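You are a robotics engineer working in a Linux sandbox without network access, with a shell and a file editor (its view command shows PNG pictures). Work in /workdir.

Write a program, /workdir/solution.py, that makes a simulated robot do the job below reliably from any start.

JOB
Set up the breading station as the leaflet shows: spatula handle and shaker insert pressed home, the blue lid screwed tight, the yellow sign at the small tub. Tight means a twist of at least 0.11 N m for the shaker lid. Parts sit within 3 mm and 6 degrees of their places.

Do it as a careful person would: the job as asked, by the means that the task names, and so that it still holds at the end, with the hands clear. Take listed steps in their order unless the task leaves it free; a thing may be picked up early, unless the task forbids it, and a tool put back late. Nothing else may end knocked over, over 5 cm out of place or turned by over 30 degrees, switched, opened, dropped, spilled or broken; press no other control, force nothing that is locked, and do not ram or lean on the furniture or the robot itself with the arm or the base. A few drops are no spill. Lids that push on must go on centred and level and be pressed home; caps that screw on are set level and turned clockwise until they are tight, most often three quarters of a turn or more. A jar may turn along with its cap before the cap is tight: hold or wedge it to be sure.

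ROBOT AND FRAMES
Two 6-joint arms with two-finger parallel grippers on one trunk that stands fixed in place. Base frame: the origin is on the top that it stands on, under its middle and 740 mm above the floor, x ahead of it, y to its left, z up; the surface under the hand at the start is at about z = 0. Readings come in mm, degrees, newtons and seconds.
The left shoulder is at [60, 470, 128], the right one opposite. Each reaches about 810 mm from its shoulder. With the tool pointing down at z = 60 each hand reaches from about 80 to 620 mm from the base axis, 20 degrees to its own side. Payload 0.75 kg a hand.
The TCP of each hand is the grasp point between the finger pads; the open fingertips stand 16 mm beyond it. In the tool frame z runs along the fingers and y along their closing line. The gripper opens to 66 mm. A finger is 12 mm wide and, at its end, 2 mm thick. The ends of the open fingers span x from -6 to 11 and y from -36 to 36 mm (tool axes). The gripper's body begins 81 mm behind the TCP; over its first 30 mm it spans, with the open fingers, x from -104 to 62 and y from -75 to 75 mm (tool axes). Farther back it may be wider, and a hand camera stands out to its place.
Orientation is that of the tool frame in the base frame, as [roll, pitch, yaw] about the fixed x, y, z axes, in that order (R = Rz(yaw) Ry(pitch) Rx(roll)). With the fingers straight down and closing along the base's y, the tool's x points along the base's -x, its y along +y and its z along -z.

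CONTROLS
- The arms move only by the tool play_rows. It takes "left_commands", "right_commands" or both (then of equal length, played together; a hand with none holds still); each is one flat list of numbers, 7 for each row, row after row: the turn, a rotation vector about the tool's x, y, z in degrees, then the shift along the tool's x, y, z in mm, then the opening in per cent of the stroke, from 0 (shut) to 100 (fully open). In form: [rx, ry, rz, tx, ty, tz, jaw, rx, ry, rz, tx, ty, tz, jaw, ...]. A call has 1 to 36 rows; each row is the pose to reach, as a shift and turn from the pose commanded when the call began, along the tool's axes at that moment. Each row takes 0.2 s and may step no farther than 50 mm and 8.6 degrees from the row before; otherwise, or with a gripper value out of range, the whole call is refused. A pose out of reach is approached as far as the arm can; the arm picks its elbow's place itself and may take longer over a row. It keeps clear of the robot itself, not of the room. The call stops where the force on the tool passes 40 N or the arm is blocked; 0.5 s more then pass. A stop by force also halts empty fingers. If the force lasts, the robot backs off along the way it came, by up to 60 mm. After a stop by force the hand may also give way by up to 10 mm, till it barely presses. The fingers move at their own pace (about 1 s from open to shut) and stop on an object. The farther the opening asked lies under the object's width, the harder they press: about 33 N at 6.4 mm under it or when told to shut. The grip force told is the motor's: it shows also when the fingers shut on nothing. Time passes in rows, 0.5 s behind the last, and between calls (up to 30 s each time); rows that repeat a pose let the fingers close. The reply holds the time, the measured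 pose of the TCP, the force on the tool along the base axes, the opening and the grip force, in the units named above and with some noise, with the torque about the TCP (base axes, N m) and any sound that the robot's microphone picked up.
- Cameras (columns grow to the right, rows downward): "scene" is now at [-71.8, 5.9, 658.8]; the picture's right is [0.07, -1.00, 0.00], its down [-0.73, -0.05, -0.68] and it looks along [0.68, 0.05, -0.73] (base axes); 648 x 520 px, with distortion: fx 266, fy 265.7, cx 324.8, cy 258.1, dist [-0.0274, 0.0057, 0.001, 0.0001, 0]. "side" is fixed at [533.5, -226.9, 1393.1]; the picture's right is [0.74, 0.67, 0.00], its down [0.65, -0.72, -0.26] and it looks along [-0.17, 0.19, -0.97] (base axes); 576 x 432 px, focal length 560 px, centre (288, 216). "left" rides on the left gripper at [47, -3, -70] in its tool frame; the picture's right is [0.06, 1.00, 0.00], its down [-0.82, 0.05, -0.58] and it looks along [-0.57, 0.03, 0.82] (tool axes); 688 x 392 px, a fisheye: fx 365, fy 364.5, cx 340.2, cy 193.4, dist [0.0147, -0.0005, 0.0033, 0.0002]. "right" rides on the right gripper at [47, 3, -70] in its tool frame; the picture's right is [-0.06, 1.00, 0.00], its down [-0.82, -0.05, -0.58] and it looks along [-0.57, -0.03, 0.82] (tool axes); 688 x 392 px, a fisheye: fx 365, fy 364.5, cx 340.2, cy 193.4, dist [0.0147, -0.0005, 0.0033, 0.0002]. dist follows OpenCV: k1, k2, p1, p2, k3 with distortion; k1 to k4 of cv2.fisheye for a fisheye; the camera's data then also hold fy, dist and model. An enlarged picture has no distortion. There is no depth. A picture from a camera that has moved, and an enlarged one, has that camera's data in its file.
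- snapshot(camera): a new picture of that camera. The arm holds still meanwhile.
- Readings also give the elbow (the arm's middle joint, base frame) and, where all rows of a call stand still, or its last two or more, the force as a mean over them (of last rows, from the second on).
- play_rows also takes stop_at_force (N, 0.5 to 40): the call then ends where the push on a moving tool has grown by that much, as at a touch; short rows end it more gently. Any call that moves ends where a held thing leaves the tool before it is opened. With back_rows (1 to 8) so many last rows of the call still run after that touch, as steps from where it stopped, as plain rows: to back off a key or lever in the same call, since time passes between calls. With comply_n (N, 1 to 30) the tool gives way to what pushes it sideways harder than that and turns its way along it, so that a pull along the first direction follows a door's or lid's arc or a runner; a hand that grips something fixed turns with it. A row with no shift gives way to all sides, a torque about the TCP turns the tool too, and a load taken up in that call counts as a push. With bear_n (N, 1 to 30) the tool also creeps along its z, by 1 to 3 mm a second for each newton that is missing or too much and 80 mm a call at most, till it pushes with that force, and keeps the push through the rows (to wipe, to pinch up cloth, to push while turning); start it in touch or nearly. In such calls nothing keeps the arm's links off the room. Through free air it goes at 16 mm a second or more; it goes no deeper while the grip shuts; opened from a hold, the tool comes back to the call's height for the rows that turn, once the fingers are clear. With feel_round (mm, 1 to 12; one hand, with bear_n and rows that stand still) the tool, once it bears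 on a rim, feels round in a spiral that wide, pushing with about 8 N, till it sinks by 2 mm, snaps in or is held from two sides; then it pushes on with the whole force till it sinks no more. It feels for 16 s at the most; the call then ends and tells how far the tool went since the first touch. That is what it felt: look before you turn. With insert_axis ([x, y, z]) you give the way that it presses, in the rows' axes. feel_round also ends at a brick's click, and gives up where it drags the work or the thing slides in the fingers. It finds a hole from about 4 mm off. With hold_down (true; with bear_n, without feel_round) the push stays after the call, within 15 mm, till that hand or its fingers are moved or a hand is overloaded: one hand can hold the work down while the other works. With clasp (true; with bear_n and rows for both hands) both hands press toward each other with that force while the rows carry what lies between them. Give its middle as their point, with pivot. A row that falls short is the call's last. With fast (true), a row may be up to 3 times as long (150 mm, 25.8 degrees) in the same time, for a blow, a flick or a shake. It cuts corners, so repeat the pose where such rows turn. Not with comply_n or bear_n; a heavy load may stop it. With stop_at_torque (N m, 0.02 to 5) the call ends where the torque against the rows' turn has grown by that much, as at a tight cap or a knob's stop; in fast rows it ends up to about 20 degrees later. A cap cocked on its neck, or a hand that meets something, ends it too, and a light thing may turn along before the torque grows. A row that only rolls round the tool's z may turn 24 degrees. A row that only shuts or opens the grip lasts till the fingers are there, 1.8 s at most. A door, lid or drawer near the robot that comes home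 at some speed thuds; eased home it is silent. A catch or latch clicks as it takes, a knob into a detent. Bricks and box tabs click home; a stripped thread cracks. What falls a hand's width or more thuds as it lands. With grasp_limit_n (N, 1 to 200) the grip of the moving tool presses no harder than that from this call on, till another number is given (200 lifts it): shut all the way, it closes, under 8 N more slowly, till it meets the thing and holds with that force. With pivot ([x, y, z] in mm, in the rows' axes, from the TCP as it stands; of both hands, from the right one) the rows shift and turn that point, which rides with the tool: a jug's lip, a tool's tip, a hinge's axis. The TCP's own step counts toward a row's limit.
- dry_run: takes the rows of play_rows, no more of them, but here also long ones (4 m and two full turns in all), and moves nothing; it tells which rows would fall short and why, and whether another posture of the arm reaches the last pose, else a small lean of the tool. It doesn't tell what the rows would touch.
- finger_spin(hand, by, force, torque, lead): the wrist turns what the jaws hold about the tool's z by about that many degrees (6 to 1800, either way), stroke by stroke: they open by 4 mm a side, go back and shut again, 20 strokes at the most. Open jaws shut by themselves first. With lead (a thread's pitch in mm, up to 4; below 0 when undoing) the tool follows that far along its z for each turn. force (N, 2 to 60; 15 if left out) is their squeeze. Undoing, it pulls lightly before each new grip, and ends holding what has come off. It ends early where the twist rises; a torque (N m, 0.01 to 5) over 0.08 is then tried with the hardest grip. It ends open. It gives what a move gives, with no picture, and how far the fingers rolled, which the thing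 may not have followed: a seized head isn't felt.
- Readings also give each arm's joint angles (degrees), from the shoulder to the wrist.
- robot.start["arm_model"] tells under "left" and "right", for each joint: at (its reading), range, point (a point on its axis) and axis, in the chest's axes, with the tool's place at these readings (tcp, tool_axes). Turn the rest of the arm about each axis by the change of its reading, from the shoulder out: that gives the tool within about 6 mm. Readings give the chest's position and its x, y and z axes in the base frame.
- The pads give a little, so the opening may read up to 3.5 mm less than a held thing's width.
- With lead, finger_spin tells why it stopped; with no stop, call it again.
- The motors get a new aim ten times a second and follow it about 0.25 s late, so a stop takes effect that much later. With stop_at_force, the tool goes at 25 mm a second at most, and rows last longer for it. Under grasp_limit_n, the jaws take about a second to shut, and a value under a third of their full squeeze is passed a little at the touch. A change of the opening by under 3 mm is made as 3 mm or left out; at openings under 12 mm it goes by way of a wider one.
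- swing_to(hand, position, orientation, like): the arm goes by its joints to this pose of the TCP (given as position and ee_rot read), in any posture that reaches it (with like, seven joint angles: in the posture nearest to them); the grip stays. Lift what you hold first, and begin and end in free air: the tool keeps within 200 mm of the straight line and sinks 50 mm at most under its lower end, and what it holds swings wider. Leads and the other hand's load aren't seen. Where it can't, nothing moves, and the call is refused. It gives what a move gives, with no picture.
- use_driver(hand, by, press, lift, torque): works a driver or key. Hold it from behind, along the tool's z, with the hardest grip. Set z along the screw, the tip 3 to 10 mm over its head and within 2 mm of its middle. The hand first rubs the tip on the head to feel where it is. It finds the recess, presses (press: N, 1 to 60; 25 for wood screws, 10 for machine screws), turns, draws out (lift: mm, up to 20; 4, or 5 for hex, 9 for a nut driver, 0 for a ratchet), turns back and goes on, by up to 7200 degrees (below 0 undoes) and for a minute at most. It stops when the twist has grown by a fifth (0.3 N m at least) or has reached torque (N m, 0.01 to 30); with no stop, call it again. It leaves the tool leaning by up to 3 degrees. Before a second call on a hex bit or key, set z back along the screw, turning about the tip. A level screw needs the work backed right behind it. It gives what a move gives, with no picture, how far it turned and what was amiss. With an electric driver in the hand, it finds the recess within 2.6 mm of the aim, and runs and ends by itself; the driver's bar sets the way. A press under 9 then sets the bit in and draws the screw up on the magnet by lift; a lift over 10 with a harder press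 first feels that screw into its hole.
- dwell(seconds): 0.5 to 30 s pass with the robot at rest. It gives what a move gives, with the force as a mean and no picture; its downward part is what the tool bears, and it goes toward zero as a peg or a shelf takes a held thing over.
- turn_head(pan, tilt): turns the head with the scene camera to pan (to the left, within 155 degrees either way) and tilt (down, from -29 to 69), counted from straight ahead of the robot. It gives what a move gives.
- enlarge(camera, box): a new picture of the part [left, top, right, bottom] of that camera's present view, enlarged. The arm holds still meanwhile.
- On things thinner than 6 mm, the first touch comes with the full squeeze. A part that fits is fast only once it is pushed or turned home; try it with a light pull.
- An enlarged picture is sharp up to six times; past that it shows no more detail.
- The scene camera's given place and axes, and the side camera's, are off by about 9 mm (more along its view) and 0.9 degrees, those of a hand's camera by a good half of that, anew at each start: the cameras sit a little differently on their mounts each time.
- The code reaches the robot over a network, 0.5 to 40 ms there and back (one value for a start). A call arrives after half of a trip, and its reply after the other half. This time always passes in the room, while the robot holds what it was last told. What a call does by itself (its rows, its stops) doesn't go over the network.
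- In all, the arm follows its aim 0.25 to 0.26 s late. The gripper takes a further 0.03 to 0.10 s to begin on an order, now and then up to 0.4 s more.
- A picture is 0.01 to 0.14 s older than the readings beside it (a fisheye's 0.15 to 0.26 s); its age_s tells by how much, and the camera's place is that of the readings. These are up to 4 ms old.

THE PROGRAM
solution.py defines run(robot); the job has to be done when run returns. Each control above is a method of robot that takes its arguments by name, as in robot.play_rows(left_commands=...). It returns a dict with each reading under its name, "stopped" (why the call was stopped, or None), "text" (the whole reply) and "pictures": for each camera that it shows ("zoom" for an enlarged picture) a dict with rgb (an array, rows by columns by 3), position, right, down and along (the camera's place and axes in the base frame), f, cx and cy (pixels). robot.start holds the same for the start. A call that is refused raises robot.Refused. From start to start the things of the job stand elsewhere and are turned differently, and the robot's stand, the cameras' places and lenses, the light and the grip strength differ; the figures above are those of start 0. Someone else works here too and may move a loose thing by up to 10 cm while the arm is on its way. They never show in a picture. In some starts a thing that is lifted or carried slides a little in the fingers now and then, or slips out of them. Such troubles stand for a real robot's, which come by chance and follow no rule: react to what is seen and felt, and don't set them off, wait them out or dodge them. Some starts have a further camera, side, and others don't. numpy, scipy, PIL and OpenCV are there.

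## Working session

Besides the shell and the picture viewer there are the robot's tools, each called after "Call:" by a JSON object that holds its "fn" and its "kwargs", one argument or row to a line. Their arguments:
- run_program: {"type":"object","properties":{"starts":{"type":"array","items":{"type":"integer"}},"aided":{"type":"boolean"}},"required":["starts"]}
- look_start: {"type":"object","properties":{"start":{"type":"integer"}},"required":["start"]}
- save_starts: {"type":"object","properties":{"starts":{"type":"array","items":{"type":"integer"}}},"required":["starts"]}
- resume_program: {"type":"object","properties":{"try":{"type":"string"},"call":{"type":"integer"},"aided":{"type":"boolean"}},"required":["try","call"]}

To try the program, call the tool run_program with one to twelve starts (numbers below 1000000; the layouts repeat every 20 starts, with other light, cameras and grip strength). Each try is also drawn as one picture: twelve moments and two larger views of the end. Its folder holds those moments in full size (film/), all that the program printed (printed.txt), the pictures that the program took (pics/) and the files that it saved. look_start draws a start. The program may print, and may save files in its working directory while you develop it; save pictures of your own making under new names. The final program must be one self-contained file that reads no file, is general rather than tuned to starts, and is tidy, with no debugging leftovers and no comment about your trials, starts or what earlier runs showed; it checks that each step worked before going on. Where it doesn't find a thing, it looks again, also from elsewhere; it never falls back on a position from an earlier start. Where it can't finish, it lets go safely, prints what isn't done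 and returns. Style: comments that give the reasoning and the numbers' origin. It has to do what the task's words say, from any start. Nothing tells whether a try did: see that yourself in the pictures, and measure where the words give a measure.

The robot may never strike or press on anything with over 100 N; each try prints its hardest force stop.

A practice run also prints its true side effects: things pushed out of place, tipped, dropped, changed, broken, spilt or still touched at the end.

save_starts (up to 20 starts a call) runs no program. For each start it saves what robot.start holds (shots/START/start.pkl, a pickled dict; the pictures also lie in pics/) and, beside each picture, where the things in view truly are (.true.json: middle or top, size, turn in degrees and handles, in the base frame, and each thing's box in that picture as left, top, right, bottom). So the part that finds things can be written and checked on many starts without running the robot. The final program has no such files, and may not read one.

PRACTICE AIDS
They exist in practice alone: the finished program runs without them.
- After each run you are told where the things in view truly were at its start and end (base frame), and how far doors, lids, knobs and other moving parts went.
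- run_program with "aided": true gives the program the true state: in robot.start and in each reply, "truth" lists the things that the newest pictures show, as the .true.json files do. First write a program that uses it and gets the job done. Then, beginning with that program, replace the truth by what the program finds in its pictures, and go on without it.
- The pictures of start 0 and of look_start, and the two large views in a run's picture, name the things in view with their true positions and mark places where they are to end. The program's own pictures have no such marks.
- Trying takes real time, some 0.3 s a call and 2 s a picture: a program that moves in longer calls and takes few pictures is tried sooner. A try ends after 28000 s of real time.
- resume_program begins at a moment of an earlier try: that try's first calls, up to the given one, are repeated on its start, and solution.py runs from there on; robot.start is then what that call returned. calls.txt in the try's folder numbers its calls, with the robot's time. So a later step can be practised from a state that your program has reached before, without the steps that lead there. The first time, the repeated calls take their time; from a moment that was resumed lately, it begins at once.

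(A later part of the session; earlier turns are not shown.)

```bash
cd /workdir; ls; ls src; wc -l src/*.py
```

```text
dev
exp
m0.png
m1.png
m2.png
m3.png
m4.png
pics
runs
shots
solution.py
src
start0
a_geom.py
b_shapes.py
c_models.py
d_vision.py
e_belief.py
f_arm.py
g_sight.py
gh_hunt.py
h_plan.py
i_scout.py
j_job.py
   149 src/a_geom.py
   111 src/b_shapes.py
   175 src/c_models.py
   297 src/d_vision.py
   125 src/e_belief.py
   182 src/f_arm.py
   242 src/g_sight.py
   146 src/gh_hunt.py
   396 src/h_plan.py
   273 src/i_scout.py
   544 src/j_job.py
  2640 total
```

```bash
cd /workdir; cat src/j_job.py
```

```text
# ---------------------------------------------------------------------------------------------
# The job, in the leaflet's order.
# ---------------------------------------------------------------------------------------------

class Seat:
    """Where a part belongs: on which base, where its foot lies there, how deep it goes in, by how much it may be off
    as it enters (the gap round it and the chamfers that lead it in), and how high it rests before it is made fast."""

    def __init__(self, base, foot, depth, play, loose=0.0):
        self.base, self.local, self.depth, self.play, self.loose = base, pose(foot), depth, play, loose


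def on_board(name, play):
    x, y, _, _, top, _ = HOLDERS[name]
    return Seat("board", (x, y, BOARD_TOP), top - BOARD_TOP, play)


SEATS = {
    "spatula head": on_board("spatula head", 2.6),
    "spatula handle": Seat("spatula head", (0, 0, 55), 20, 1.8, loose=4.0),
    "shaker": on_board("shaker", 2.8),
    "insert": Seat("shaker", (0, 0, 82.6), 8, 2.0, loose=1.5),
    "lid": Seat("shaker", (0, 0, 72.4), 21, 2.2, loose=6.0),
    "small tub": on_board("small tub", 4.0),
    "large tub": on_board("large tub", 4.0),
    "sifter": Seat("large tub", (0, 0, 4.2), 46, 4.0),
    "yellow sign": on_board("yellow sign", 2.6),
    "orange sign": on_board("orange sign", 2.6),
}
# N, tried in turn till the fit snaps. With the joints' friction, more than 30 would run into the robot's own stop at 40.
PRESSES, PUSHES = {"spatula handle": (11, 15, 19), "insert": (18, 23, 27)}, (19, 24, 27, 30)
LID_TURNS = [Grasp([0, 0, 15], Y, 49.2, 8, lean, abs(lean) / 30) for lean in leans(48, 6)]
HANDLE_TOPS = [Grasp([0, 0, height], Y, 6, 10, lean, (160 - height) / 20, play=36) for height in (160, 130) for lean in leans(90, 15)]
LEAD = 4.0  # mm that the lid sinks in a turn
# N m at which a stroke stops, and the slow one that checks it: well over the 0.11 asked, and under the 0.33 at which the pads slip.
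TWISTS = (0.16, 0.2)
TRIES, STEPS = 14, 70  # at most, for one part and in all


class Job(Scout):
    def __init__(self, robot):
        super().__init__(robot)
        self.seated, self.fast = {"board"}, set()  # the parts in their seats, and those that are pressed or screwed home
        self.tries, self.setbacks = collections.Counter(), 0  # for each part; and since a hand last took something

    # ----- Taking a thing

    def landmarks(self, name):
        """The two standing things nearest to a thing."""
        others = [other for other in self.belief.things() if other not in (name, "leaflet", *self.cell.doubtful)
                  and not any(self.belief.rides_on(other, hand) for hand in self.arms)]
        return sorted(others, key=lambda other: least_gap(self.belief.blocks([name]), self.belief.blocks([other]), 300))[:2]

    def sight(self, arm, name):
        """Looks at a thing from just in front of it, and once more and wider if the two cameras do not agree."""
        for slack in (1.5, 8):
            self.belief.loosen(name, scatter_of(slack, slack, 0.2, 0.3, 0.3, slack))
            far = self.cell.look("scene", [name, arm.name], np.r_[self.cell.corners(name, 5 + 2 * slack), self.fingers(arm)])[name]
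            near = self.cell.look(arm.name, [name, *self.landmarks(name)])[name]
            note_state(self, name, arm)  #DBG
            if (far or near) and (False not in (far, near) or slack > 5):
                return
        if not self.holder(name):
            self.cell.lose(name)
        raise Trouble(f"the {name} is not where it was")

    def close_on(self, arm, name, grasp, goal):
        arm.settle_at(goal @ pose(Z * grasp.sink), (1.4, 2.0), grasp.pad)
        arm.grip(0)
        note(f"   gripped {name}: {arm.opening}")  #DBG
        # The opening reads up to 3.5 mm less than the width.
        if not max(grasp.width - 5, grasp.width / 3) < arm.opening < grasp.width + 2.5:
            raise Trouble(f"the fingers did not get the {name}")

    def standoff(self, arm, name, tool):
        """Joint angles from which to go in to a grasp. A loose thing may be moved meanwhile, so if it can be,
        the fingers wait higher than its top."""
        top, obstacles = self.cell.corners(name)[:, 2].max(), self.planner.obstacles(arm=self.cell.other(arm))
        for back in (45, 60, 75, 90):
            joints = arm.joints_for(tool @ pose(Z * -back))
            if arm.strain(joints) == np.inf or self.planner.room(arm, joints, STROKE, obstacles) < 4:
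                break
            if arm.blocks(joints, STROKE)[0][..., 2].min() > top + 6:
                return joints
        return arm.joints_for(tool @ BACK)

    def reach_in(self, arm, name, grasp, place):
        """Comes near a thing, looks at it and shuts the fingers on it. place() tells its pose as it is then known."""
        self.travel(arm, self.standoff(arm, name, place() @ grasp.pose))
        self.sight(arm, name)
        if grasp.opening < STROKE:
            arm.grip(grasp.opening)
        goal = place() @ grasp.pose
        stopped = arm.follow([arm.joints_for(goal @ pose(Z * -short)) for short in (36, 18, 0)], 15.0, touching=True)
        short = difference(arm.tool, goal)[:3]
        if stopped or short @ goal[:3, 2] > 7 or np.linalg.norm(short) > 12:
            arm.ease()
            raise Trouble(f"the {arm.name} hand met something on its way to the {name}")
        arm.resync()
        self.close_on(arm, name, grasp, goal)

    def take(self, arm, name, grasp):
        """Takes a thing from where it stands, or from the other hand."""
        self.reach_in(arm, name, grasp, lambda: self.belief.pose(name))
        # The pads centre it between them and square it to their faces; along them it stays where it was.
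        self.belief.hang(name, arm.name)
        lever = carried(self.belief.frames[name].local[:3, 3] - grasp.pad)
        self.belief.loosen(name, lever @ scatter_of(1, 3, 1, 4, 2, 4) @ lever.T)
        self.belief.assume(name, arm.name, inverse(grasp.pose), lever @ scatter_of(9, 0.7, 9, 1.5, 15, 1.5) @ lever.T)
        arm.grasp, arm.held_at = grasp, arm.opening

    def holder(self, name):
        return next((arm for arm in self.arms.values() if arm.load == name), None)

    def let_go(self, arm, opening):
        arm.grip(opening)
        self.slide(arm, arm.tool @ BACK)

    def rise_for(self, name):
        """How far a thing has to be lifted to be clear of all round it."""
        obstacles, blocks = self.planner.obstacles(but=[name]), self.belief.blocks([name])
        return next((rise for rise in range(20, 90, 5) if least_gap(blocks + Z * rise, obstacles) > 15), 90)

    def pick(self, arm, name, grasp, rise):
        """Takes and lifts a thing. One that binds in its stand would take the tray along; it is then set back."""
        support = self.belief.frames[name].parent
        self.take(arm, name, grasp)
        start, self.setbacks = arm.tool, 0
        stopped = arm.follow(arm.line(shifted(start, Z * rise)), 12.0, touching=True)
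        short = rise - (arm.tool[2, 3] - start[2, 3])
        note(f"   lifted {name}, short by {short:.1f}")  #DBG
        if stopped or short > 12 or (name in IN_STANDS and support in SUPPORTS and not self.track(support)):
            arm.follow(arm.line(start), 12.0, touching=True)
            arm.ease()
            self.belief.hang(name, support)
            self.cell.lose(name)
            raise Trouble(f"the {name} did not come free")
        arm.resync()

    def may_have_slid(self, arm, amount=1.0):
        """A held thing can slide along the pads and turn about their closing line; a tub that is held by a wall also droops."""
        lever = carried(self.belief.frames[arm.load].local[:3, 3] - arm.grasp.pad)
        droop = 2.0 if THINGS[arm.load].shape.milky else 0.7
        self.belief.loosen(arm.load, amount ** 2 * lever @ scatter_of(2, 0.3, 2, droop, 3, droop) @ lever.T)

    def hand_over(self, giver, taker, grasp, meeting):
        name = giver.load
        self.travel(giver, giver.joints_for(meeting @ inverse(self.belief.frames[name].local)))
        self.may_have_slid(giver, 2.0)
        self.cell.look("scene", [name, giver.name], np.r_[self.cell.corners(name, 15), self.fingers(giver)])
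        self.cell.look(giver.name, [name])
        self.take(taker, name, grasp)
        self.let_go(giver, giver.grasp.opening)

    # ----- Setting a thing in its seat

    def seat_pose(self, name, spin=0.0):
        return self.belief.pose(SEATS[name].base) @ SEATS[name].local @ pose(rotation=Z * spin)

    def mouth(self, name):
        """Points round the opening that a part goes into, and round the part's foot just above it."""
        seat, size = SEATS[name], THINGS[name].high[:2] * 2
        return apply(self.seat_pose(name), block(*(size + 3), seat.depth + 1, seat.depth + 14))

    def inspect(self, name, cameras, arm):
        """Looks at a part and its seat. True if the part shows in most of the pictures that can tell, and its base in one."""
        mouth, base = self.mouth(name), SEATS[name].base
        around = np.r_[self.cell.corners(name, 8), mouth + 25 * unit(mouth - mouth.mean(0))]
        marks, sights = [base, name] if base == "board" else [base, "board", name], []
        for camera in cameras:
            sights.append(self.cell.look(camera, marks, None if camera == arm.name else around))
        note_state(self, name, arm)  #DBG
        part, under = ([sight[mark] for sight in sights] for mark in (name, base))
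        return part.count(True) >= max(1, part.count(False)) and (True in under or False not in under)

    def inspect_held(self, arm, cameras, slid):
        name = arm.load
        self.may_have_slid(arm, slid)
        if not self.inspect(name, cameras, arm):
            self.track("board")
            self.may_have_slid(arm, 4.0)
            if not self.inspect(name, cameras, arm):
                raise Trouble(f"the {name} and its place are not both to be seen")
        # The plan leaves the hand some millimetres of room round the seat, which a bigger slide would use up.
        slip = self.belief.frames[name].local @ arm.grasp.pose
        if np.linalg.norm(apply(slip, arm.grasp.pad) - arm.grasp.pad) > 9 or np.linalg.norm(turn_of(slip)) > 9:
            raise Trouble(f"the {name} has slid in the fingers")

    def spin_of(self, name):
        """Of the turns in its seat that a part's symmetry allows, the one that it is nearest to."""
        yaw = yaw_of(inverse(self.seat_pose(name)) @ self.belief.pose(name))
        return yaw - wrap(yaw, THINGS[name].period or 1e-6)

    def miss(self, name):
        """By how much a part is off its seat: across, in height and in turn."""
        off = difference(self.seat_pose(name, self.spin_of(name)), self.belief.pose(name))
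        note(f"   off {name}: {off.round(1)}")  #DBG
        return np.linalg.norm(off[:2]), off[2], np.linalg.norm(off[3:])

    def sits(self, name):
        """The job allows 3 mm and 6 degrees. A part that is all the way down is held closer than that across by its seat.
        One that was found seated from close by, or has snapped home, is not doubted over a view's errors."""
        (across, height, askew), slack = self.miss(name), 8 if name in self.fast else 2 if name in self.seated else 0
        return across < 5 + slack and askew < 5 + slack and -13 < height < 2.5 + slack + SEATS[name].loose

    def assume_in_seat(self, name, drop):
        """Once let go a part rights itself and drops some or all of what is left of its way."""
        seat = SEATS[name]
        place = shifted(seat.local @ pose(rotation=Z * self.spin_of(name)), Z * drop / 2)
        self.belief.put(name, Frame(seat.base, place), scatter_of(1.5, 1.5, 1 + drop / 3, 1.5, 1.5, 2))

    def mark_seated(self, name):
        """Nothing sinks below its seat. A view that has it there has taken the rim of the seat for the part's own."""
        self.belief.hang(name, SEATS[name].base)
        if self.height(name) < -3:
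            self.assume_in_seat(name, 0.0)
        self.seated.add(name)

    def height(self, name):
        return self.belief.pose(name)[2, 3] - self.seat_pose(name)[2, 3]

    def tool_for(self, arm, spin, height):
        return shifted(self.seat_pose(arm.load, spin), Z * height) @ inverse(self.belief.frames[arm.load].local)

    def watchers(self, arm, name):
        """The cameras for a fit. For a close one the other hand comes to look on from the side."""
        other = self.cell.other(arm)
        outlook = self.planner.outlook(other, self.mouth(name))[1] if SEATS[name].play < 3.5 else None
        if outlook is None:
            return ["scene", arm.name]
        self.travel(other, outlook)
        self.cell.look(other.name, ["board"])
        return ["scene", arm.name, other.name]

    def line_up(self, arm, spin):
        """Brings the held part to just above its seat, checked by sight. Returns the cameras that see it there."""
        name = arm.load
        seat = SEATS[name]
        self.travel(arm, arm.joints_for(self.tool_for(arm, spin, seat.depth + 22)))
        cameras = self.watchers(arm, name)
        self.inspect_held(arm, cameras, 1.5)
        for attempt in range(4):
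            goal = self.tool_for(arm, spin, seat.depth + 4)
            if arm.strain(arm.joints_for(goal)) == np.inf:
                raise Trouble(f"the {arm.name} hand cannot reach the {name}'s place")
            if attempt == 0 or self.miss(name)[2] > 1.5:
                self.slide(arm, goal, 8.0)
            arm.settle_at(goal, (seat.play / 3, 2.5), self.belief.frames[name].local[:3, 3])
            self.inspect_held(arm, cameras, 0.4)
            across, _, askew = self.miss(name)
            if across < seat.play / 2 and askew < 2.5:
                break
        return cameras

    def lower(self, arm, spin):
        """Lowers the held part in short steps. Where it lags 4 mm behind them it has met something, and the hand feels
        round for the way on. Returns whether it has gone in."""
        name = arm.load
        seat, aim, feels = SEATS[name], self.height(name), 0
        while self.height(name) > seat.loose + 0.8 and aim > seat.loose - 3:
            aim = max(aim - (5 if aim > seat.depth - 8 else 8), seat.loose - 3)
            stopped = arm.follow(arm.line(self.tool_for(arm, spin, aim)), 6.0, touching=True)
            self.miss(name)  #DBG
            if stopped or self.height(name) > max(aim + 4, seat.loose + max(2.5, seat.depth / 8)):
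                if feels == 2:
                    break
                arm.bear(6 if name in PRESSES else 12, feel_round=2.5)
                arm.ease()
                self.miss(name)  #DBG
                aim, feels = self.height(name), feels + 1
        return self.height(name) < min(seat.depth - 3, seat.loose + seat.depth / 3)

    def press(self, arm, name, forces):
        """Presses harder and harder till the fit snaps home."""
        for force in forces:
            if "snap" in self.cell.sounds or arm.bear(force, 8):
                break
        if "snap" in self.cell.sounds:
            self.fast.add(name)

    def set_down(self, arm, spin):
        name = arm.load
        seat, cameras = SEATS[name], self.line_up(arm, spin)
        checkpoint(self, f"lined up {name}", spin=spin, cameras=cameras)  #DBG
        self.cell.sounds = ""
        if not self.lower(arm, spin):
            self.slide(arm, shifted(arm.tool, Z * (seat.depth + 15 - self.height(name))), 8.0)
            raise Trouble(f"the {name} did not go in")
        if name in PRESSES:
            self.press(arm, name, PRESSES[name])
        arm.ease()
        self.miss(name)  #DBG
        self.assume_in_seat(name, max(self.height(name), 0))
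        self.let_go(arm, arm.grasp.release)
        self.track("board")
        if seat.base != "board":
            self.belief.loosen(seat.base, scatter_of(0.5, 0.5, 0, 0.4, 0.4, 0.7))
        if not self.inspect(name, cameras, arm) and name not in self.fast:
            self.cell.lose(name)
            raise Trouble(f"the {name} is not seen in its place")
        if not self.sits(name):
            raise Trouble(f"the {name} does not sit right")
        self.mark_seated(name)
        note(f"   SEATED {name} fast {name in self.fast}")  #DBG

    def put_aside(self, arm):
        """Sets a load down gently on a free spot, to be taken anew or to leave the hand empty."""
        name, tool = arm.load, self.planner.parking(arm)
        self.rest(self.cell.other(arm))
        self.travel(arm, arm.joints_for(shifted(tool, Z * 20)))
        arm.follow(arm.line(tool), 5.0, touching=True)
        arm.ease()
        self.belief.hang(name, None)
        self.cell.lose(name)
        self.let_go(arm, arm.grasp.release)

    def in_the_way(self, name):
        """A loose part that has come to lie on a thing or on its seat, or None."""
        places = [(self.seat_pose(name), 0)] + [(self.belief.pose(name), 12)] * (self.holder(name) is None)
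        way = np.concatenate([apply(place, THINGS[name].blocks) + Z * rise for place, first in places for rise in range(first, 50, 6)])
        loose = [other for other in PARTS if other not in (name, *self.seated, *self.cell.doubtful)]
        return next((other for other in loose if least_gap(self.belief.blocks([other]), way) < -1), None)

    def move_away(self, name):
        arm, grasp = self.planner.reach_for(name, GRASPS[name] + odd_grasps(name), True)
        self.rest(self.cell.other(arm))
        self.pick(arm, name, grasp, self.rise_for(name))
        self.put_aside(arm)

    def bring(self, name):
        holder = self.holder(name)
        rise = 0 if holder else self.rise_for(name)
        plan = functools.partial(self.planner.transfer, name, self.seat_pose(name), (rise, SEATS[name].depth + 22), holder)
        try:
            (arm, grasp), second, spin = plan()
        except Trouble:
            if name != REVERSIBLE or holder:
                raise
            self.belief.frames[name].local = THINGS[name].upside_down(self.belief.frames[name].local)
            (arm, grasp), second, spin = plan()
        self.rest(self.cell.other(arm))
        if holder:
            arm.grasp = grasp
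        else:
            self.pick(arm, name, grasp, rise)
        if second:
            self.hand_over(arm, *second)
            self.rest(arm)
            arm = second[0]
        if spin is not None:
            self.set_down(arm, spin)

    # ----- Making things fast

    def push_home(self, name):
        """Where the grip was too weak to press a part home, the shut fingertips push on its top."""
        top = THINGS[name].high[2]
        arm, grasp = self.planner.reach_for(name, [Grasp([0, 0, top], Y, 0, 0, lean) for lean in leans(48, 6)])
        self.rest(self.cell.other(arm))
        self.travel(arm, arm.joints_for(shifted(self.belief.pose(name) @ grasp.pose, Z * 30)))
        arm.grip(0)
        self.sight(arm, name)
        goal = shifted(self.belief.pose(name) @ grasp.pose, Z * 7)
        self.slide(arm, goal, 8.0)
        arm.settle_at(goal, (0.9, 2.5), grasp.pad)
        self.cell.sounds = ""
        self.press(arm, name, PUSHES)
        arm.ease()
        self.slide(arm, shifted(arm.tool, Z * 35))
        self.track("board")
        if name not in self.fast:
            raise Trouble(f"the {name} did not snap home")

    def upright(self):
        return self.seat_pose("spatula head") @ SEATS["spatula handle"].local

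    def leans(self):
        """The head has a millimetre of play in its holder. So the spatula may lean by 3 degrees, with the handle's middle 5 mm off."""
        middle = THINGS["spatula handle"].middle
        return np.linalg.norm((apply(self.belief.pose("spatula handle"), middle) - apply(self.upright(), middle))[:2]) > 2.2

    def straighten(self):
        """The fingers shut where the handle's top belongs and so set the spatula upright, as it stays on its blunt edge."""
        name = "spatula handle"
        arm, grasp = self.planner.reach_for(name, HANDLE_TOPS, True)
        self.rest(self.cell.other(arm))
        self.reach_in(arm, name, grasp, self.upright)
        self.assume_in_seat("spatula head", 0.0)
        self.assume_in_seat(name, 0.0)
        self.let_go(arm, grasp.opening)
        self.track("board")
        for camera, around in (("scene", np.r_[self.cell.corners(name, 15), self.cell.corners("spatula head", 15)]), (arm.name, None)):
            self.cell.look(camera, ["board", name, "spatula head"], around)
        note(f"NOTE straightened {difference(self.upright(), self.belief.pose(name)).round(1)} still {self.leans()}"); note_state(self, name)  #DBG

    def screw(self):
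        """The shaker stands too far off for upright fingers, so the hand swings round the lid's axis, stroke by stroke.
        The square holder keeps the shaker from turning along. The lid is tight when two strokes in a row end on the twist."""
        def axis():
            return pose(self.belief.pose("lid")[:3, 3])

        arm, stroke = self.planner.stroke(axis(), LID_TURNS, ["lid", "insert", "shaker"])
        self.rest(self.cell.other(arm))
        self.reach_in(arm, "lid", stroke[0], axis)
        turned, stiff = 0.0, False
        while True:
            start, middle = arm.tool, axis()
            stations = [arm.joints_for(shifted(middle, -Z * (0.5 + LEAD * k / 36)) @ grasp.pose) for k, grasp in enumerate(stroke)]
            stopped = arm.follow(stations[1:], 6.0 if stiff else 11.0, touching=True, stop_at_torque=TWISTS[stiff])
            went = -difference(start, arm.tool)[5]
            if not stopped:
                arm.ease()
            tight, stiff, turned = stiff and "torque" in str(stopped) and went < 30, "torque" in str(stopped), turned + went
            arm.grip(STROKE)
            self.belief.frames["lid"].local[2, 3] -= np.clip(LEAD * went / 360, 0, max(self.height("lid"), 0))
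            self.belief.loosen("lid", scatter_of(0, 0, 0.7, 0, 0, 0))
            seen = self.watch_lid(arm)
            note(f"   screw went {went:.0f} {stopped} height {self.height('lid'):.1f} seen {seen}")  #DBG
            # It takes a turn and a half; after two and a half it is only spinning.
            if tight or not seen or turned > 900 or (stopped and not stiff):
                break
            back = stroke[min(int(went / 10), len(stroke) - 1)::-1] if went > 0 else stroke[:1]
            if arm.follow([arm.joints_for(axis() @ grasp.pose) for grasp in back], 14.0):
                raise Trouble(f"the {arm.name} hand met something beside the lid")
            self.close_on(arm, "lid", stroke[0], axis() @ stroke[0].pose)
        self.let_go(arm, STROKE)
        if not tight or self.height("lid") > SEATS["lid"].loose / 2:
            raise Trouble("the lid is not screwed down tight")
        self.fast.add("lid")

    def watch_lid(self, arm):
        self.track("board")
        self.belief.loosen("shaker", scatter_of(0.4, 0.4, 0, 0.3, 0.3, 0.7))
        return self.inspect("lid", ["scene", arm.name], arm)

    # ----- The whole

    def is_done(self, name):
        return name in self.seated and (name in self.fast or not SEATS[name].loose)

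    def review(self):
        """Takes from the pictures which parts sit in their seats: one may have fallen into its own, or been knocked out."""
        self.survey(covered=["insert"] if "lid" in self.seated else [])
        for name, seat in SEATS.items():
            if name in self.cell.doubtful:
                continue
            if seat.base in self.seated and self.sits(name):
                note(f"   SEATED {name} fast {name in self.fast} by review") if name not in self.seated else 0  #DBG
                self.mark_seated(name)
            else:
                note(f"NOTE unseated {name}") if name in self.seated else 0  #DBG
                self.seated.discard(name)
                self.fast.discard(name)

    def is_due(self, name):
        """Whether a part is still to be done and can be; the lid has to wait for the insert."""
        needs = ["insert"] if name == "lid" else [SEATS[name].base]
        return not self.is_done(name) and name not in self.cell.doubtful and all(need in self.seated for need in needs)

    def step(self):
        """Goes on with what a hand holds, or else with the first part that is due. Returns False when there is none."""
        holder = next((arm for arm in self.arms.values() if arm.load), None)
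        if holder is None:
            self.review()
            if any(self.misses[name] < 3 for name in self.cell.doubtful):
                return True
            if "spatula handle" in self.fast - set(self.cell.doubtful) and self.leans() and self.tries["upright"] < 4:
                self.tries["upright"] += 1
                self.straighten()
                return True
        name = holder.load if holder else next((name for name in SEATS if self.is_due(name) and self.tries[name] < TRIES), None)
        if name is None:
            return False
        checkpoint(self, f"before {name} {self.tries[name]}")  #DBG
        self.tries[name] += 1
        if holder and (self.setbacks >= 3 or self.tries[name] > TRIES):
            self.put_aside(holder)
        elif name not in self.seated and self.in_the_way(name):
            self.put_aside(holder) if holder else self.move_away(self.in_the_way(name))
        elif name not in self.seated:
            if holder:
                self.relocate("board")
            self.bring(name)
        if name in self.seated and not self.is_done(name):
            checkpoint(self, f"seated {name}")  #DBG
            if name == "lid":
                self.screw()
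            else:
                self.tries[name] += TRIES // 4
                self.push_home(name)
        return True

    def draw_back(self, arm):
        """After a mishap the fingers may be shut on something or stand right at it; they leave it along their length."""
        if arm.load or self.is_resting(arm):
            return
        if arm.jaw == 0 and arm.opening > 0.5:
            arm.grip(min(arm.opening + 12, STROKE))
        obstacles, joints = self.planner.obstacles(arm=self.cell.other(arm)), arm.joints_for(arm.tool @ BACK)
        now, then = (self.planner.room(arm, posture, arm.opening, obstacles) for posture in (arm.joints, joints))
        if arm.strain(joints) < np.inf and then > min(now, 10) - 1:
            self.slide(arm, arm.tool @ BACK)

    def attempt(self, action):
        """Runs a step and returns what it returns. After a mishap it tells of it, frees the hands and returns True."""
        try:
            return action()
        except (Trouble, np.linalg.LinAlgError) as trouble:
            note(f"TROUBLE {trouble}")  #DBG
            checkpoint(self, f"trouble {self.cell.robot.calls}")  #DBG
            print(trouble)
        self.setbacks += 1
        for arm in self.arms.values():
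            with contextlib.suppress(Trouble):
                self.draw_back(arm)
        return True

    def prepare(self):
        self.find_furniture()
        for arm in self.arms.values():
            self.attempt(functools.partial(self.calibrate, arm))
            self.rest(arm)

    def run(self):
        self.clear_view()
        if not all(self.attempt(self.prepare) for _ in range(3)):
            self.work()
        undone = [name for name in SEATS if not self.is_done(name) or name in self.cell.doubtful]
        print("Not done: " + ", ".join(undone) if undone else "The station is set up.")

    def work(self):
        for _ in range(STEPS):
            if not self.attempt(self.step):
                return
        for arm in self.arms.values():
            if arm.load:
                self.attempt(functools.partial(self.put_aside, arm))
        self.attempt(lambda: self.rest(*self.arms.values()))


def run(robot):
    Job(robot).run()
```

```bash
cd /workdir; cat src/i_scout.py
```

```text
# ---------------------------------------------------------------------------------------------
# Moving about, and getting to know the place.
# ---------------------------------------------------------------------------------------------

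CARGO = {"utensil tray": ["sifter", "shaker", "lid", "insert", "spatula head", "spatula handle"],
         "tub tray": ["large tub", "small tub", "yellow sign", "orange sign"]}
PARTS = list(itertools.chain(*CARGO.values()))
SURE_FIND, FAIR_FIND = 0.84, 0.76  # true finds nearly all have a merit over 0.8, chance ones under 0.72
HEAD_POSES = [(5, 58), (20, 50), (-12, 50)]  # pan and tilt; the first has the whole work in the picture's middle


class Mover:
    def __init__(self, robot):
        self.cell = Cell(robot)
        self.belief, self.planner, self.arms = self.cell.belief, Planner(self.cell), self.cell.arms

    def travel(self, arm, joints):
        """Takes an arm somewhere, with open fingers unless they hold something."""
        stations = self.planner.route(arm, joints)
        arm.jaw = arm.jaw if arm.load else STROKE
        stopped = arm.follow(stations, 30.0 if arm.load else 45.0)
        if stopped:
            raise Trouble(f"the {arm.name} arm was stopped on its way: {stopped}")

    @staticmethod
    def slide(arm, goal, step=15.0):
        stopped = arm.follow(arm.line(goal), step)
        if stopped:
            raise Trouble(f"the {arm.name} hand was stopped: {stopped}")

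    @staticmethod
    def resting(arm):
        """Beside its shoulder an arm hides nothing and is in nobody's way."""
        side = np.sign(arm.model.shoulder[1])
        return arm.joints_for(tool_down(arm.model.shoulder + [110, 130 * side, 150], 40 * side))

    def is_resting(self, arm):
        return np.abs(arm.joints - self.resting(arm)).max() < 10

    def rest(self, *arms):
        """Of two arms, one may be in the other's way; that one then goes second."""
        for arm in arms[:-1]:
            with contextlib.suppress(Trouble):
                self.rest(arm)
        for arm in arms[::-1]:
            if not self.is_resting(arm):
                self.travel(arm, self.resting(arm))

    @staticmethod
    def fingers(arm):
        return apply(arm.tool, block(40, arm.opening + 50, -45, TIP + 10))


class Scout(Mover):
    def __init__(self, robot):
        super().__init__(robot)
        self.memory = None, {}  # the head's whole picture at the last survey, and where the parts then were
        self.misses = collections.Counter()  # hunts in a row that did not find a part

    def clear_view(self):
        """Nothing is known yet, so the hands draw in and up, well over the tallest part (174 mm), before they swing aside."""
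        for arm in self.arms.values():
            out = (arm.tool[:3, 3] - arm.model.shoulder) * [1, 1, 0]
            high = arm.model.shoulder * [1, 1, 0] + unit(out) * min(np.linalg.norm(out), 400) + 280 * Z
            arm.jaw = STROKE
            for joints in (arm.joints_for(pose(high, arm.tool[:3, :3])), self.resting(arm)):
                if arm.follow([joints], 45.0):
                    arm.follow([joints], 45.0)

    def turn_head(self, pan, tilt):
        self.cell.call("turn_head", pan=pan, tilt=tilt)
        return self.cell.picture("scene")

    def find_furniture(self):
        """Finds board, leaflet and trays with what is on them; what is missing is sought again with the head turned."""
        known = self.belief.frames
        for head in HEAD_POSES:
            self.turn_head(*head)
            for name in ("board", "leaflet"):
                if name not in known:
                    self.locate(name, WORK_MIDDLE, 450)
            for _ in STANDS:
                self.find_tray([name for name in STANDS if name not in known])
            if all(name in known for name in FURNITURE):
                if head != HEAD_POSES[0]:
                    self.turn_head(*HEAD_POSES[0])
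                return
        raise Trouble("not to be seen: " + ", ".join(name for name in FURNITURE if name not in known))

    def locate(self, name, middle, radius):
        """Seeks board, leaflet or a tray in the whole picture, and takes its pose from an enlarged one. Returns that, or None."""
        cell = self.cell
        best = cell.seek(cell.picture("scene"), name, middle, radius)
        if best:
            picture = cell.picture("scene", apply(best[1], THINGS[name].corners * 1.15))
            fits = [cell.try_at(picture, name, best[1] @ pose(rotation=Z * flip), slack, slack / 2.7)
                    for slack in (4, 9) for flip in (0, 180)[:1 + (name in STANDS)]]
            best = max(fits, key=lambda fit: fit[0])
            if best[0] > GOOD_MATCH:
                cell.enter(picture, name, best[1])
                return picture
        return None

    def find_tray(self, trays):
        cell = self.cell
        rough = trays and cell.seek(cell.picture("scene"), trays[0], WORK_MIDDLE, 650)
        if not rough:
            return
        picture = cell.picture("scene", apply(rough[1], block(260, 350, 0, 60)))
        # From afar the trays look alike, and so do their ends; the stands and what stands in them tell.
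        options = []
        for tray, flip in itertools.product(trays, (0, 180)):
            quality, place = cell.try_at(picture, tray, rough[1] @ pose(rotation=Z * flip), 5, 2)
            filled = np.mean([self.stand_for(picture, name, tray, place)[0] for name in CARGO[tray] if name in IN_STANDS])
            note(f"      {tray} {flip}: {quality:.2f} {filled:.2f}")  #DBG
            options.append((quality + filled / 2, tray, place))
        _, tray, place = max(options, key=lambda option: option[0])
        cell.enter(picture, tray, place)
        for name in CARGO[tray]:
            if name in IN_STANDS:
                stand = self.stand_for(picture, name, tray, self.belief.pose(tray))[1]
                self.belief.put(name, Frame(tray, stand), scatter_of(1.2, 1.2, 0.6, 1.5, 1.5, 2))
                if cell.observe(picture, name) is not False:
                    continue
                self.belief.forget(name)
            found = cell.seek(picture, name, self.belief.pose(tray)[:3, 3], 190, tries=3)
            if found:
                cell.enter(picture, name, self.facing(name, found[1], self.belief.pose(tray)))

    def stand_for(self, picture, name, tray, place):
        """Of a tray's stands that fit a thing, the one that shows its colour best: (how well, the thing's pose on the tray)."""
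        fitting = [pose((x, y, TRAY_FLOOR)) for x, y, width, _, _, wall in STANDS[tray]
                   if abs(width - 2 * wall - 2 * THINGS[name].high[0]) < 5]
        return max(((self.cell.colour_at(picture, name, place @ stand), stand) for stand in fitting), key=lambda option: option[0])

    @staticmethod
    def facing(name, place, like):
        """Of the poses that look the same, the one that is turned most like another."""
        off = yaw_of(inverse(like) @ place)
        return place @ pose(rotation=Z * (wrap(off, THINGS[name].period or 1e-6) - off))

    def calibrate(self, arm):
        """Three views of known things in different postures tell the arm's errors to a few millimetres."""
        side, board = np.sign(arm.model.shoulder[1]), self.belief.pose("board")[:3, 3]
        tray = min(STANDS, key=lambda name: np.linalg.norm(self.belief.pose(name)[:3, 3] - arm.model.shoulder))
        for target, yaw, dip, distance, marks in ((board, -70, 42, 460, ["board"]), (board, -105, 35, 470, ["board"]),
                                                  (self.belief.pose(tray)[:3, 3], -25, 65, 360, [tray, *CARGO[tray][:2]])):
            self.travel(arm, arm.joints_for(self.planner.aimed(arm, target, yaw * side, dip, distance)))
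            self.cell.look(arm.name, [arm.name, *marks])
            self.cell.look("scene", [arm.name], self.fingers(arm))
            note_state(self)  #DBG
        self.rest(arm)

    def track(self, support):
        """Board and trays are light and slide when a part rubs on them. Returns the picture that shows one, or None.
        One that has slid along an edge still fits by half, so the match has to be a good one."""
        for slack in (8, 35):
            self.belief.loosen(support, scatter_of(slack, slack, 0, 0, 0, slack / 3.5))
            before = self.belief.pose(support)  #DBG
            picture = self.cell.picture("scene", self.cell.corners(support, 2 * slack))
            if self.cell.observe(picture, support, 0.6 if slack < 20 else 0.5):
                note(f"   tracked {support} {difference(before, self.belief.pose(support))[[0, 1, 5]].round(1)}")  #DBG
                return picture
        return None

    def relocate(self, support):
        return self.track(support) or self.locate(support, self.belief.pose(support)[:3, 3], 150)

    def survey(self, covered=()):
        """A part may have fallen, or someone else may have moved one. With both arms out of the way, looks whether each
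        is where it is believed to be, and seeks those that are not."""
        cell, belief = self.cell, self.belief
        self.rest(*self.arms.values())
        for support in (*SUPPORTS, None):
            picture = support and self.relocate(support)
            for name in PARTS:
                if name not in belief.frames:
                    cell.lose(name)
                elif name not in (*cell.doubtful, *covered) and belief.root(name) == (support or name):
                    belief.loosen(name, scatter_of(0.7, 0.7, 0, 0, 0, 0.7))
                    if not picture or cell.observe(picture, name) is False:
                        picture = None
                        if cell.observe(cell.picture("scene", cell.corners(name, 20)), name) is False:
                            cell.lose(name)
        whole = cell.picture("scene"), belief.pose("view")
        # What fell may hide what it fell on, so it comes first.
        for name in [name for name in cell.doubtful if self.misses[name] < 3]:
            self.misses[name] = 0 if self.find(name, *whole) else self.misses[name] + 1
        if not cell.doubtful:
            self.memory = whole[0], {name: belief.pose(name) for name in PARTS}
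        self.rest(*self.arms.values())

    def spots(self, name, picture, eye, near):
        """Where in the head's whole picture a thing may be. Returns how likely each pixel is the thing's, and spots of the
        table with the doubt about each (mm), likeliest first. Since the last survey only what has moved shows a change."""
        (before, poses), view = self.memory, inverse(eye)
        changed, left = np.ones(picture.size[::-1], np.float32), np.zeros(picture.size[::-1], np.uint8)
        if before:
            change = np.linalg.norm(picture.colour - before.colour, axis=2)
            changed = np.clip(change / (3 * np.median(change)) - 1, 0, 1)  # the median is the grain
            outline = cv2.convexHull(picture.project(apply(view @ poses[name], THINGS[name].corners)).astype(np.int32))
            left = cv2.dilate(cv2.fillConvexPoly(left, outline, 1), np.ones((5, 5)))
        likely = np.where(left, 0.6, changed) * (picture.tinted(TINTS[name]) if name in TINTS else 1)
        size = np.sort(THINGS[name].high - THINGS[name].low)[1:].mean()
        heat = cv2.GaussianBlur(np.float32(likely * np.where(left, 0.2, 1)), (0, 0), size * picture.focal[0] / 2100)
        grid = np.array(np.meshgrid(np.arange(60, 700, 4), np.arange(-700, 700, 4), 0)).reshape(3, -1).T
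        heat = View.at(heat, picture.project(apply(view, grid)))
        # What shows no change is hidden, most likely near where it was last.
        merit, out = (heat + 0.02) / (1 + (np.linalg.norm(grid[:, :2] - near[:2], axis=1) / 200) ** 2), []
        for rank in range(4 + 3 * self.misses[name]):
            # What was only knocked a little shows hardly any change either, so its last place comes second.
            beside = np.linalg.norm(grid[:, :2] - near[:2], axis=1) < 20
            best = (merit * beside if rank == 1 and merit[beside].any() else merit).argmax()
            out.append((grid[best].astype(float), 8 + THINGS[name].high.max() / 6 if heat[best] > 0.1 else 45))
            merit = merit * (np.linalg.norm(grid - grid[best], axis=1) > 70)
        return likely, out

    def close_views(self, name, spot):
        """Views of a spot by the head's camera, and by the hands' from two other sides, or more after a hunt has failed."""
        cell, reach = self.cell, max(THINGS[name].high - THINGS[name].low) + 100
        around = spot + block(reach, reach, 0, 70)
        self.rest(*self.arms.values())
        views, eyes = [cell.keep(cell.picture("scene", around), name)], []
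        for _ in range(2 + self.misses[name]):
            outlooks = [(*self.planner.outlook(arm, around, (35, 50, 65), eyes), arm) for arm in self.arms.values()]
            _, joints, arm = min(outlooks, key=lambda outlook: outlook[0])
            if joints is not None:
                with contextlib.suppress(Trouble):
                    self.rest(cell.other(arm))
                    self.travel(arm, joints)
                    picture = cell.picture(arm.name)
                    for support in SUPPORTS:
                        cell.observe(picture, support)
                    views.append(cell.keep(picture, name))
                    eyes.append(self.belief.pose("view")[:3, 3])
        return views

    def find(self, name, picture, eye):
        """Seeks a thing that may lie anyhow, spot by spot, and enters it. A fair find, as a milky tub may give, counts
        only if no spot gives a sure one. Returns whether it was found."""
        cell, belief = self.cell, self.belief
        note(f"   FIND {name}")  #DBG
        self.rest(*self.arms.values())
        last = belief.pose(name if name in belief.frames else next(tray for tray in CARGO if name in CARGO[tray]))
        likely, spots = self.spots(name, picture, eye, last[:3, 3])
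        whole, best = View(picture, eye, apply(inverse(eye), cell.screens(name, None)), likely), (FAIR_FIND - 0.04 * self.misses[name], None)
        for spot, spread in spots:
            hunt = Hunt(name, whole, self.close_views(name, spot), self.misses[name])
            for guess in hunt.guesses(spot, spread) + [place for place in (last, self.memory[1].get(name)) if place is not None]:
                merit, place = hunt.judge(guess)
                # It rests on something and lies in nothing.
                gap = least_gap(apply(place, THINGS[name].blocks), self.planner.obstacles(but=cell.doubtful))
                note(f"      hunt {name} spot {spot} {spread:.0f}: q {merit:.2f} gap {gap:.1f} at {apply(place, THINGS[name].middle).round()} tilt {tilt_of(place):.0f} pat {hunt.pattern(place):.2f} {hunt.pattern(THINGS[name].upside_down(place)):.2f}")  #DBG
                if merit - 0.1 * (abs(gap) > 7) > best[0]:
                    best = merit - 0.1 * (abs(gap) > 7), hunt.right_way_up(place)
            if best[0] > SURE_FIND:
                break
        if best[1] is None:
            return False
        place = self.facing(name, best[1], last)
        riders = [other for other in belief.things() if belief.frames[other].parent == name]
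        for rider in riders:
            belief.hang(rider, None)
        lever = carried(-place[:3, :3] @ THINGS[name].middle)
        belief.put(name, Frame("board", inverse(belief.pose("board")) @ place), np.zeros((6, 6)))
        belief.hang(name, None)
        belief.loosen(name, lever @ scatter_of(1.2, 1.2, 1.2, 1.5, 1.5, 1.5) @ lever.T)
        belief.hang(name, cell.support_at(apply(place, THINGS[name].middle)))
        cell.doubtful.remove(name)
        note_found(self, name, best[0])  #DBG
        return True
```

```bash
cd /workdir; python3 dev/sum.py 024 | cut -c1-260; grep -n "tracked board\|enter board\|TROUBLE\|NOTE\|SEATED" runs/024_start2003/log.txt | cut -c1-200 | head -70
```

```text
== 024_start2003  828.7 115.1  seated 10 board 81mm 
   116 tracked board [-74.1  32.6   0.7]; 257 NOTE straightened [-0.5 -0.7  0.8  0.1  0.4  0.2] still False; 546 screw 66/0.6; 557 screw 11/0.4
== 024_start2010  900.7 114.9  seated 10 board 1mm 
   250 NOTE straightened [-1.  -0.1  0.7  0.3  0.3  0.8] still False; 389 !the lid is not where it was; 396 FIND lid; 409 NOTE found lid q 1.20 at [ 276 -218   16] tilt 0 truth-est [0.1 0.2 0.7] tilt 0; 593 screw 102/0.0; 609 screw 4/-0.2; 702 !the large tub d
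== 024_start2019  820.0 108.0  seated 10 board 1mm 
   516 screw 65/0.5; 527 screw 3/0.1; 592 !the fingers did not get the large tub; 597 FIND large tub; 608 NOTE found large tub q 0.93 at [361 505  29] tilt 0 truth-est [-1.4  0.3 -0.1] tilt 0
== 024_start209  855.0  87.4  seated 10 board 1mm 
   110 feel a head; 227 feel handle; 233 feel handle; 302 NOTE straightened [ 0.2  0.   0.1 -0.   0.   1. ] still False; 461 lag lid [-2 -2 -9]; 587 screw 64/-0.1; 604 screw 7/-0.3; 771 feel w sign
18:  11.9   1.1    enter board [322.4 115.6  -0. ] -89.9
143:  53.7  10.5    tracked board [ 0.2  0.1 -0. ]
269: 116.1  18.8    tracked board [-74.1  32.6   0.7]
326: 136.0  21.3    tracked board [0.1 0.  0. ]
338: 136.0  22.1    SEATED spatula head fast False
349: 149.1  22.8    tracked board [ 0.1  0.  -0. ]
513: 226.6  30.9    tracked board [ 0.   0.1 -0. ]
528: 226.6  31.9    SEATED spatula handle fast True
539: 240.5  32.5    tracked board [ 0.   0.1 -0. ]
589: 257.5  34.4    tracked board [-0.1  0.   0. ]
598: 257.5  35.0 NOTE straightened [-0.5 -0.7  0.8  0.1  0.4  0.2] still False
605: 264.1  35.4    tracked board [-0.1  0.   0. ]
728: 306.1  39.9    tracked board [-0.   0.1 -0. ]
740: 306.1  40.8    SEATED shaker fast False
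753: 321.9  41.5    tracked board [-0.2 -0.1 -0. ]
876: 369.2  48.0    tracked board [0.  0.1 0. ]
891: 369.2  48.9    SEATED insert fast True
904: 385.0  49.6    tracked board [-0.2 -0.   0. ]
1059: 436.6  55.7    tracked board [-0. -0. -0.]
1074: 436.6  56.7    SEATED lid fast False
1112: 468.4  59.2    tracked board [-0.2 -0.1 -0. ]
1137: 486.1  60.3    tracked board [-0.  -0.1 -0. ]
1162: 507.4  61.4    tracked board [-0.  0.  0.]
1190: 528.5  62.4    tracked board [-0.1 -0.   0. ]
1220: 546.8  63.5    tracked board [-0.2 -0.2 -0. ]
1244: 557.8  64.4    tracked board [0. 0. 0.]
1263: 567.3  65.4    tracked board [-0.2 -0.1  0. ]
1360: 599.2  71.1    tracked board [-0.1  0.   0. ]
1369: 599.2  71.7    SEATED small tub fast False
1375: 604.2  72.1    tracked board [-0.2  0.1  0. ]
1466: 643.5  82.9    tracked board [-0.3 -0.  -0. ]
1475: 643.5  83.3    SEATED large tub fast False
1481: 651.1  84.6    tracked board [-0.2 -0.  -0. ]
1606: 694.8  89.6    tracked board [-0.1  0.   0. ]
1617: 694.8  90.2    SEATED sifter fast False
1625: 704.2  90.9    tracked board [-0.2 -0.3 -0. ]
1730: 740.2  96.8    tracked board [-0.3 -0.2  0. ]
1742: 740.2  97.5    SEATED yellow sign fast False
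1753: 759.7 103.9    tracked board [-0.3 -0.2 -0. ]
1880: 812.7 112.1    tracked board [-0.3 -0.2 -0.1]
1892: 812.7 113.0    SEATED orange sign fast False
1903: 828.7 114.3    tracked board [-0.3 -0.1 -0. ]
```

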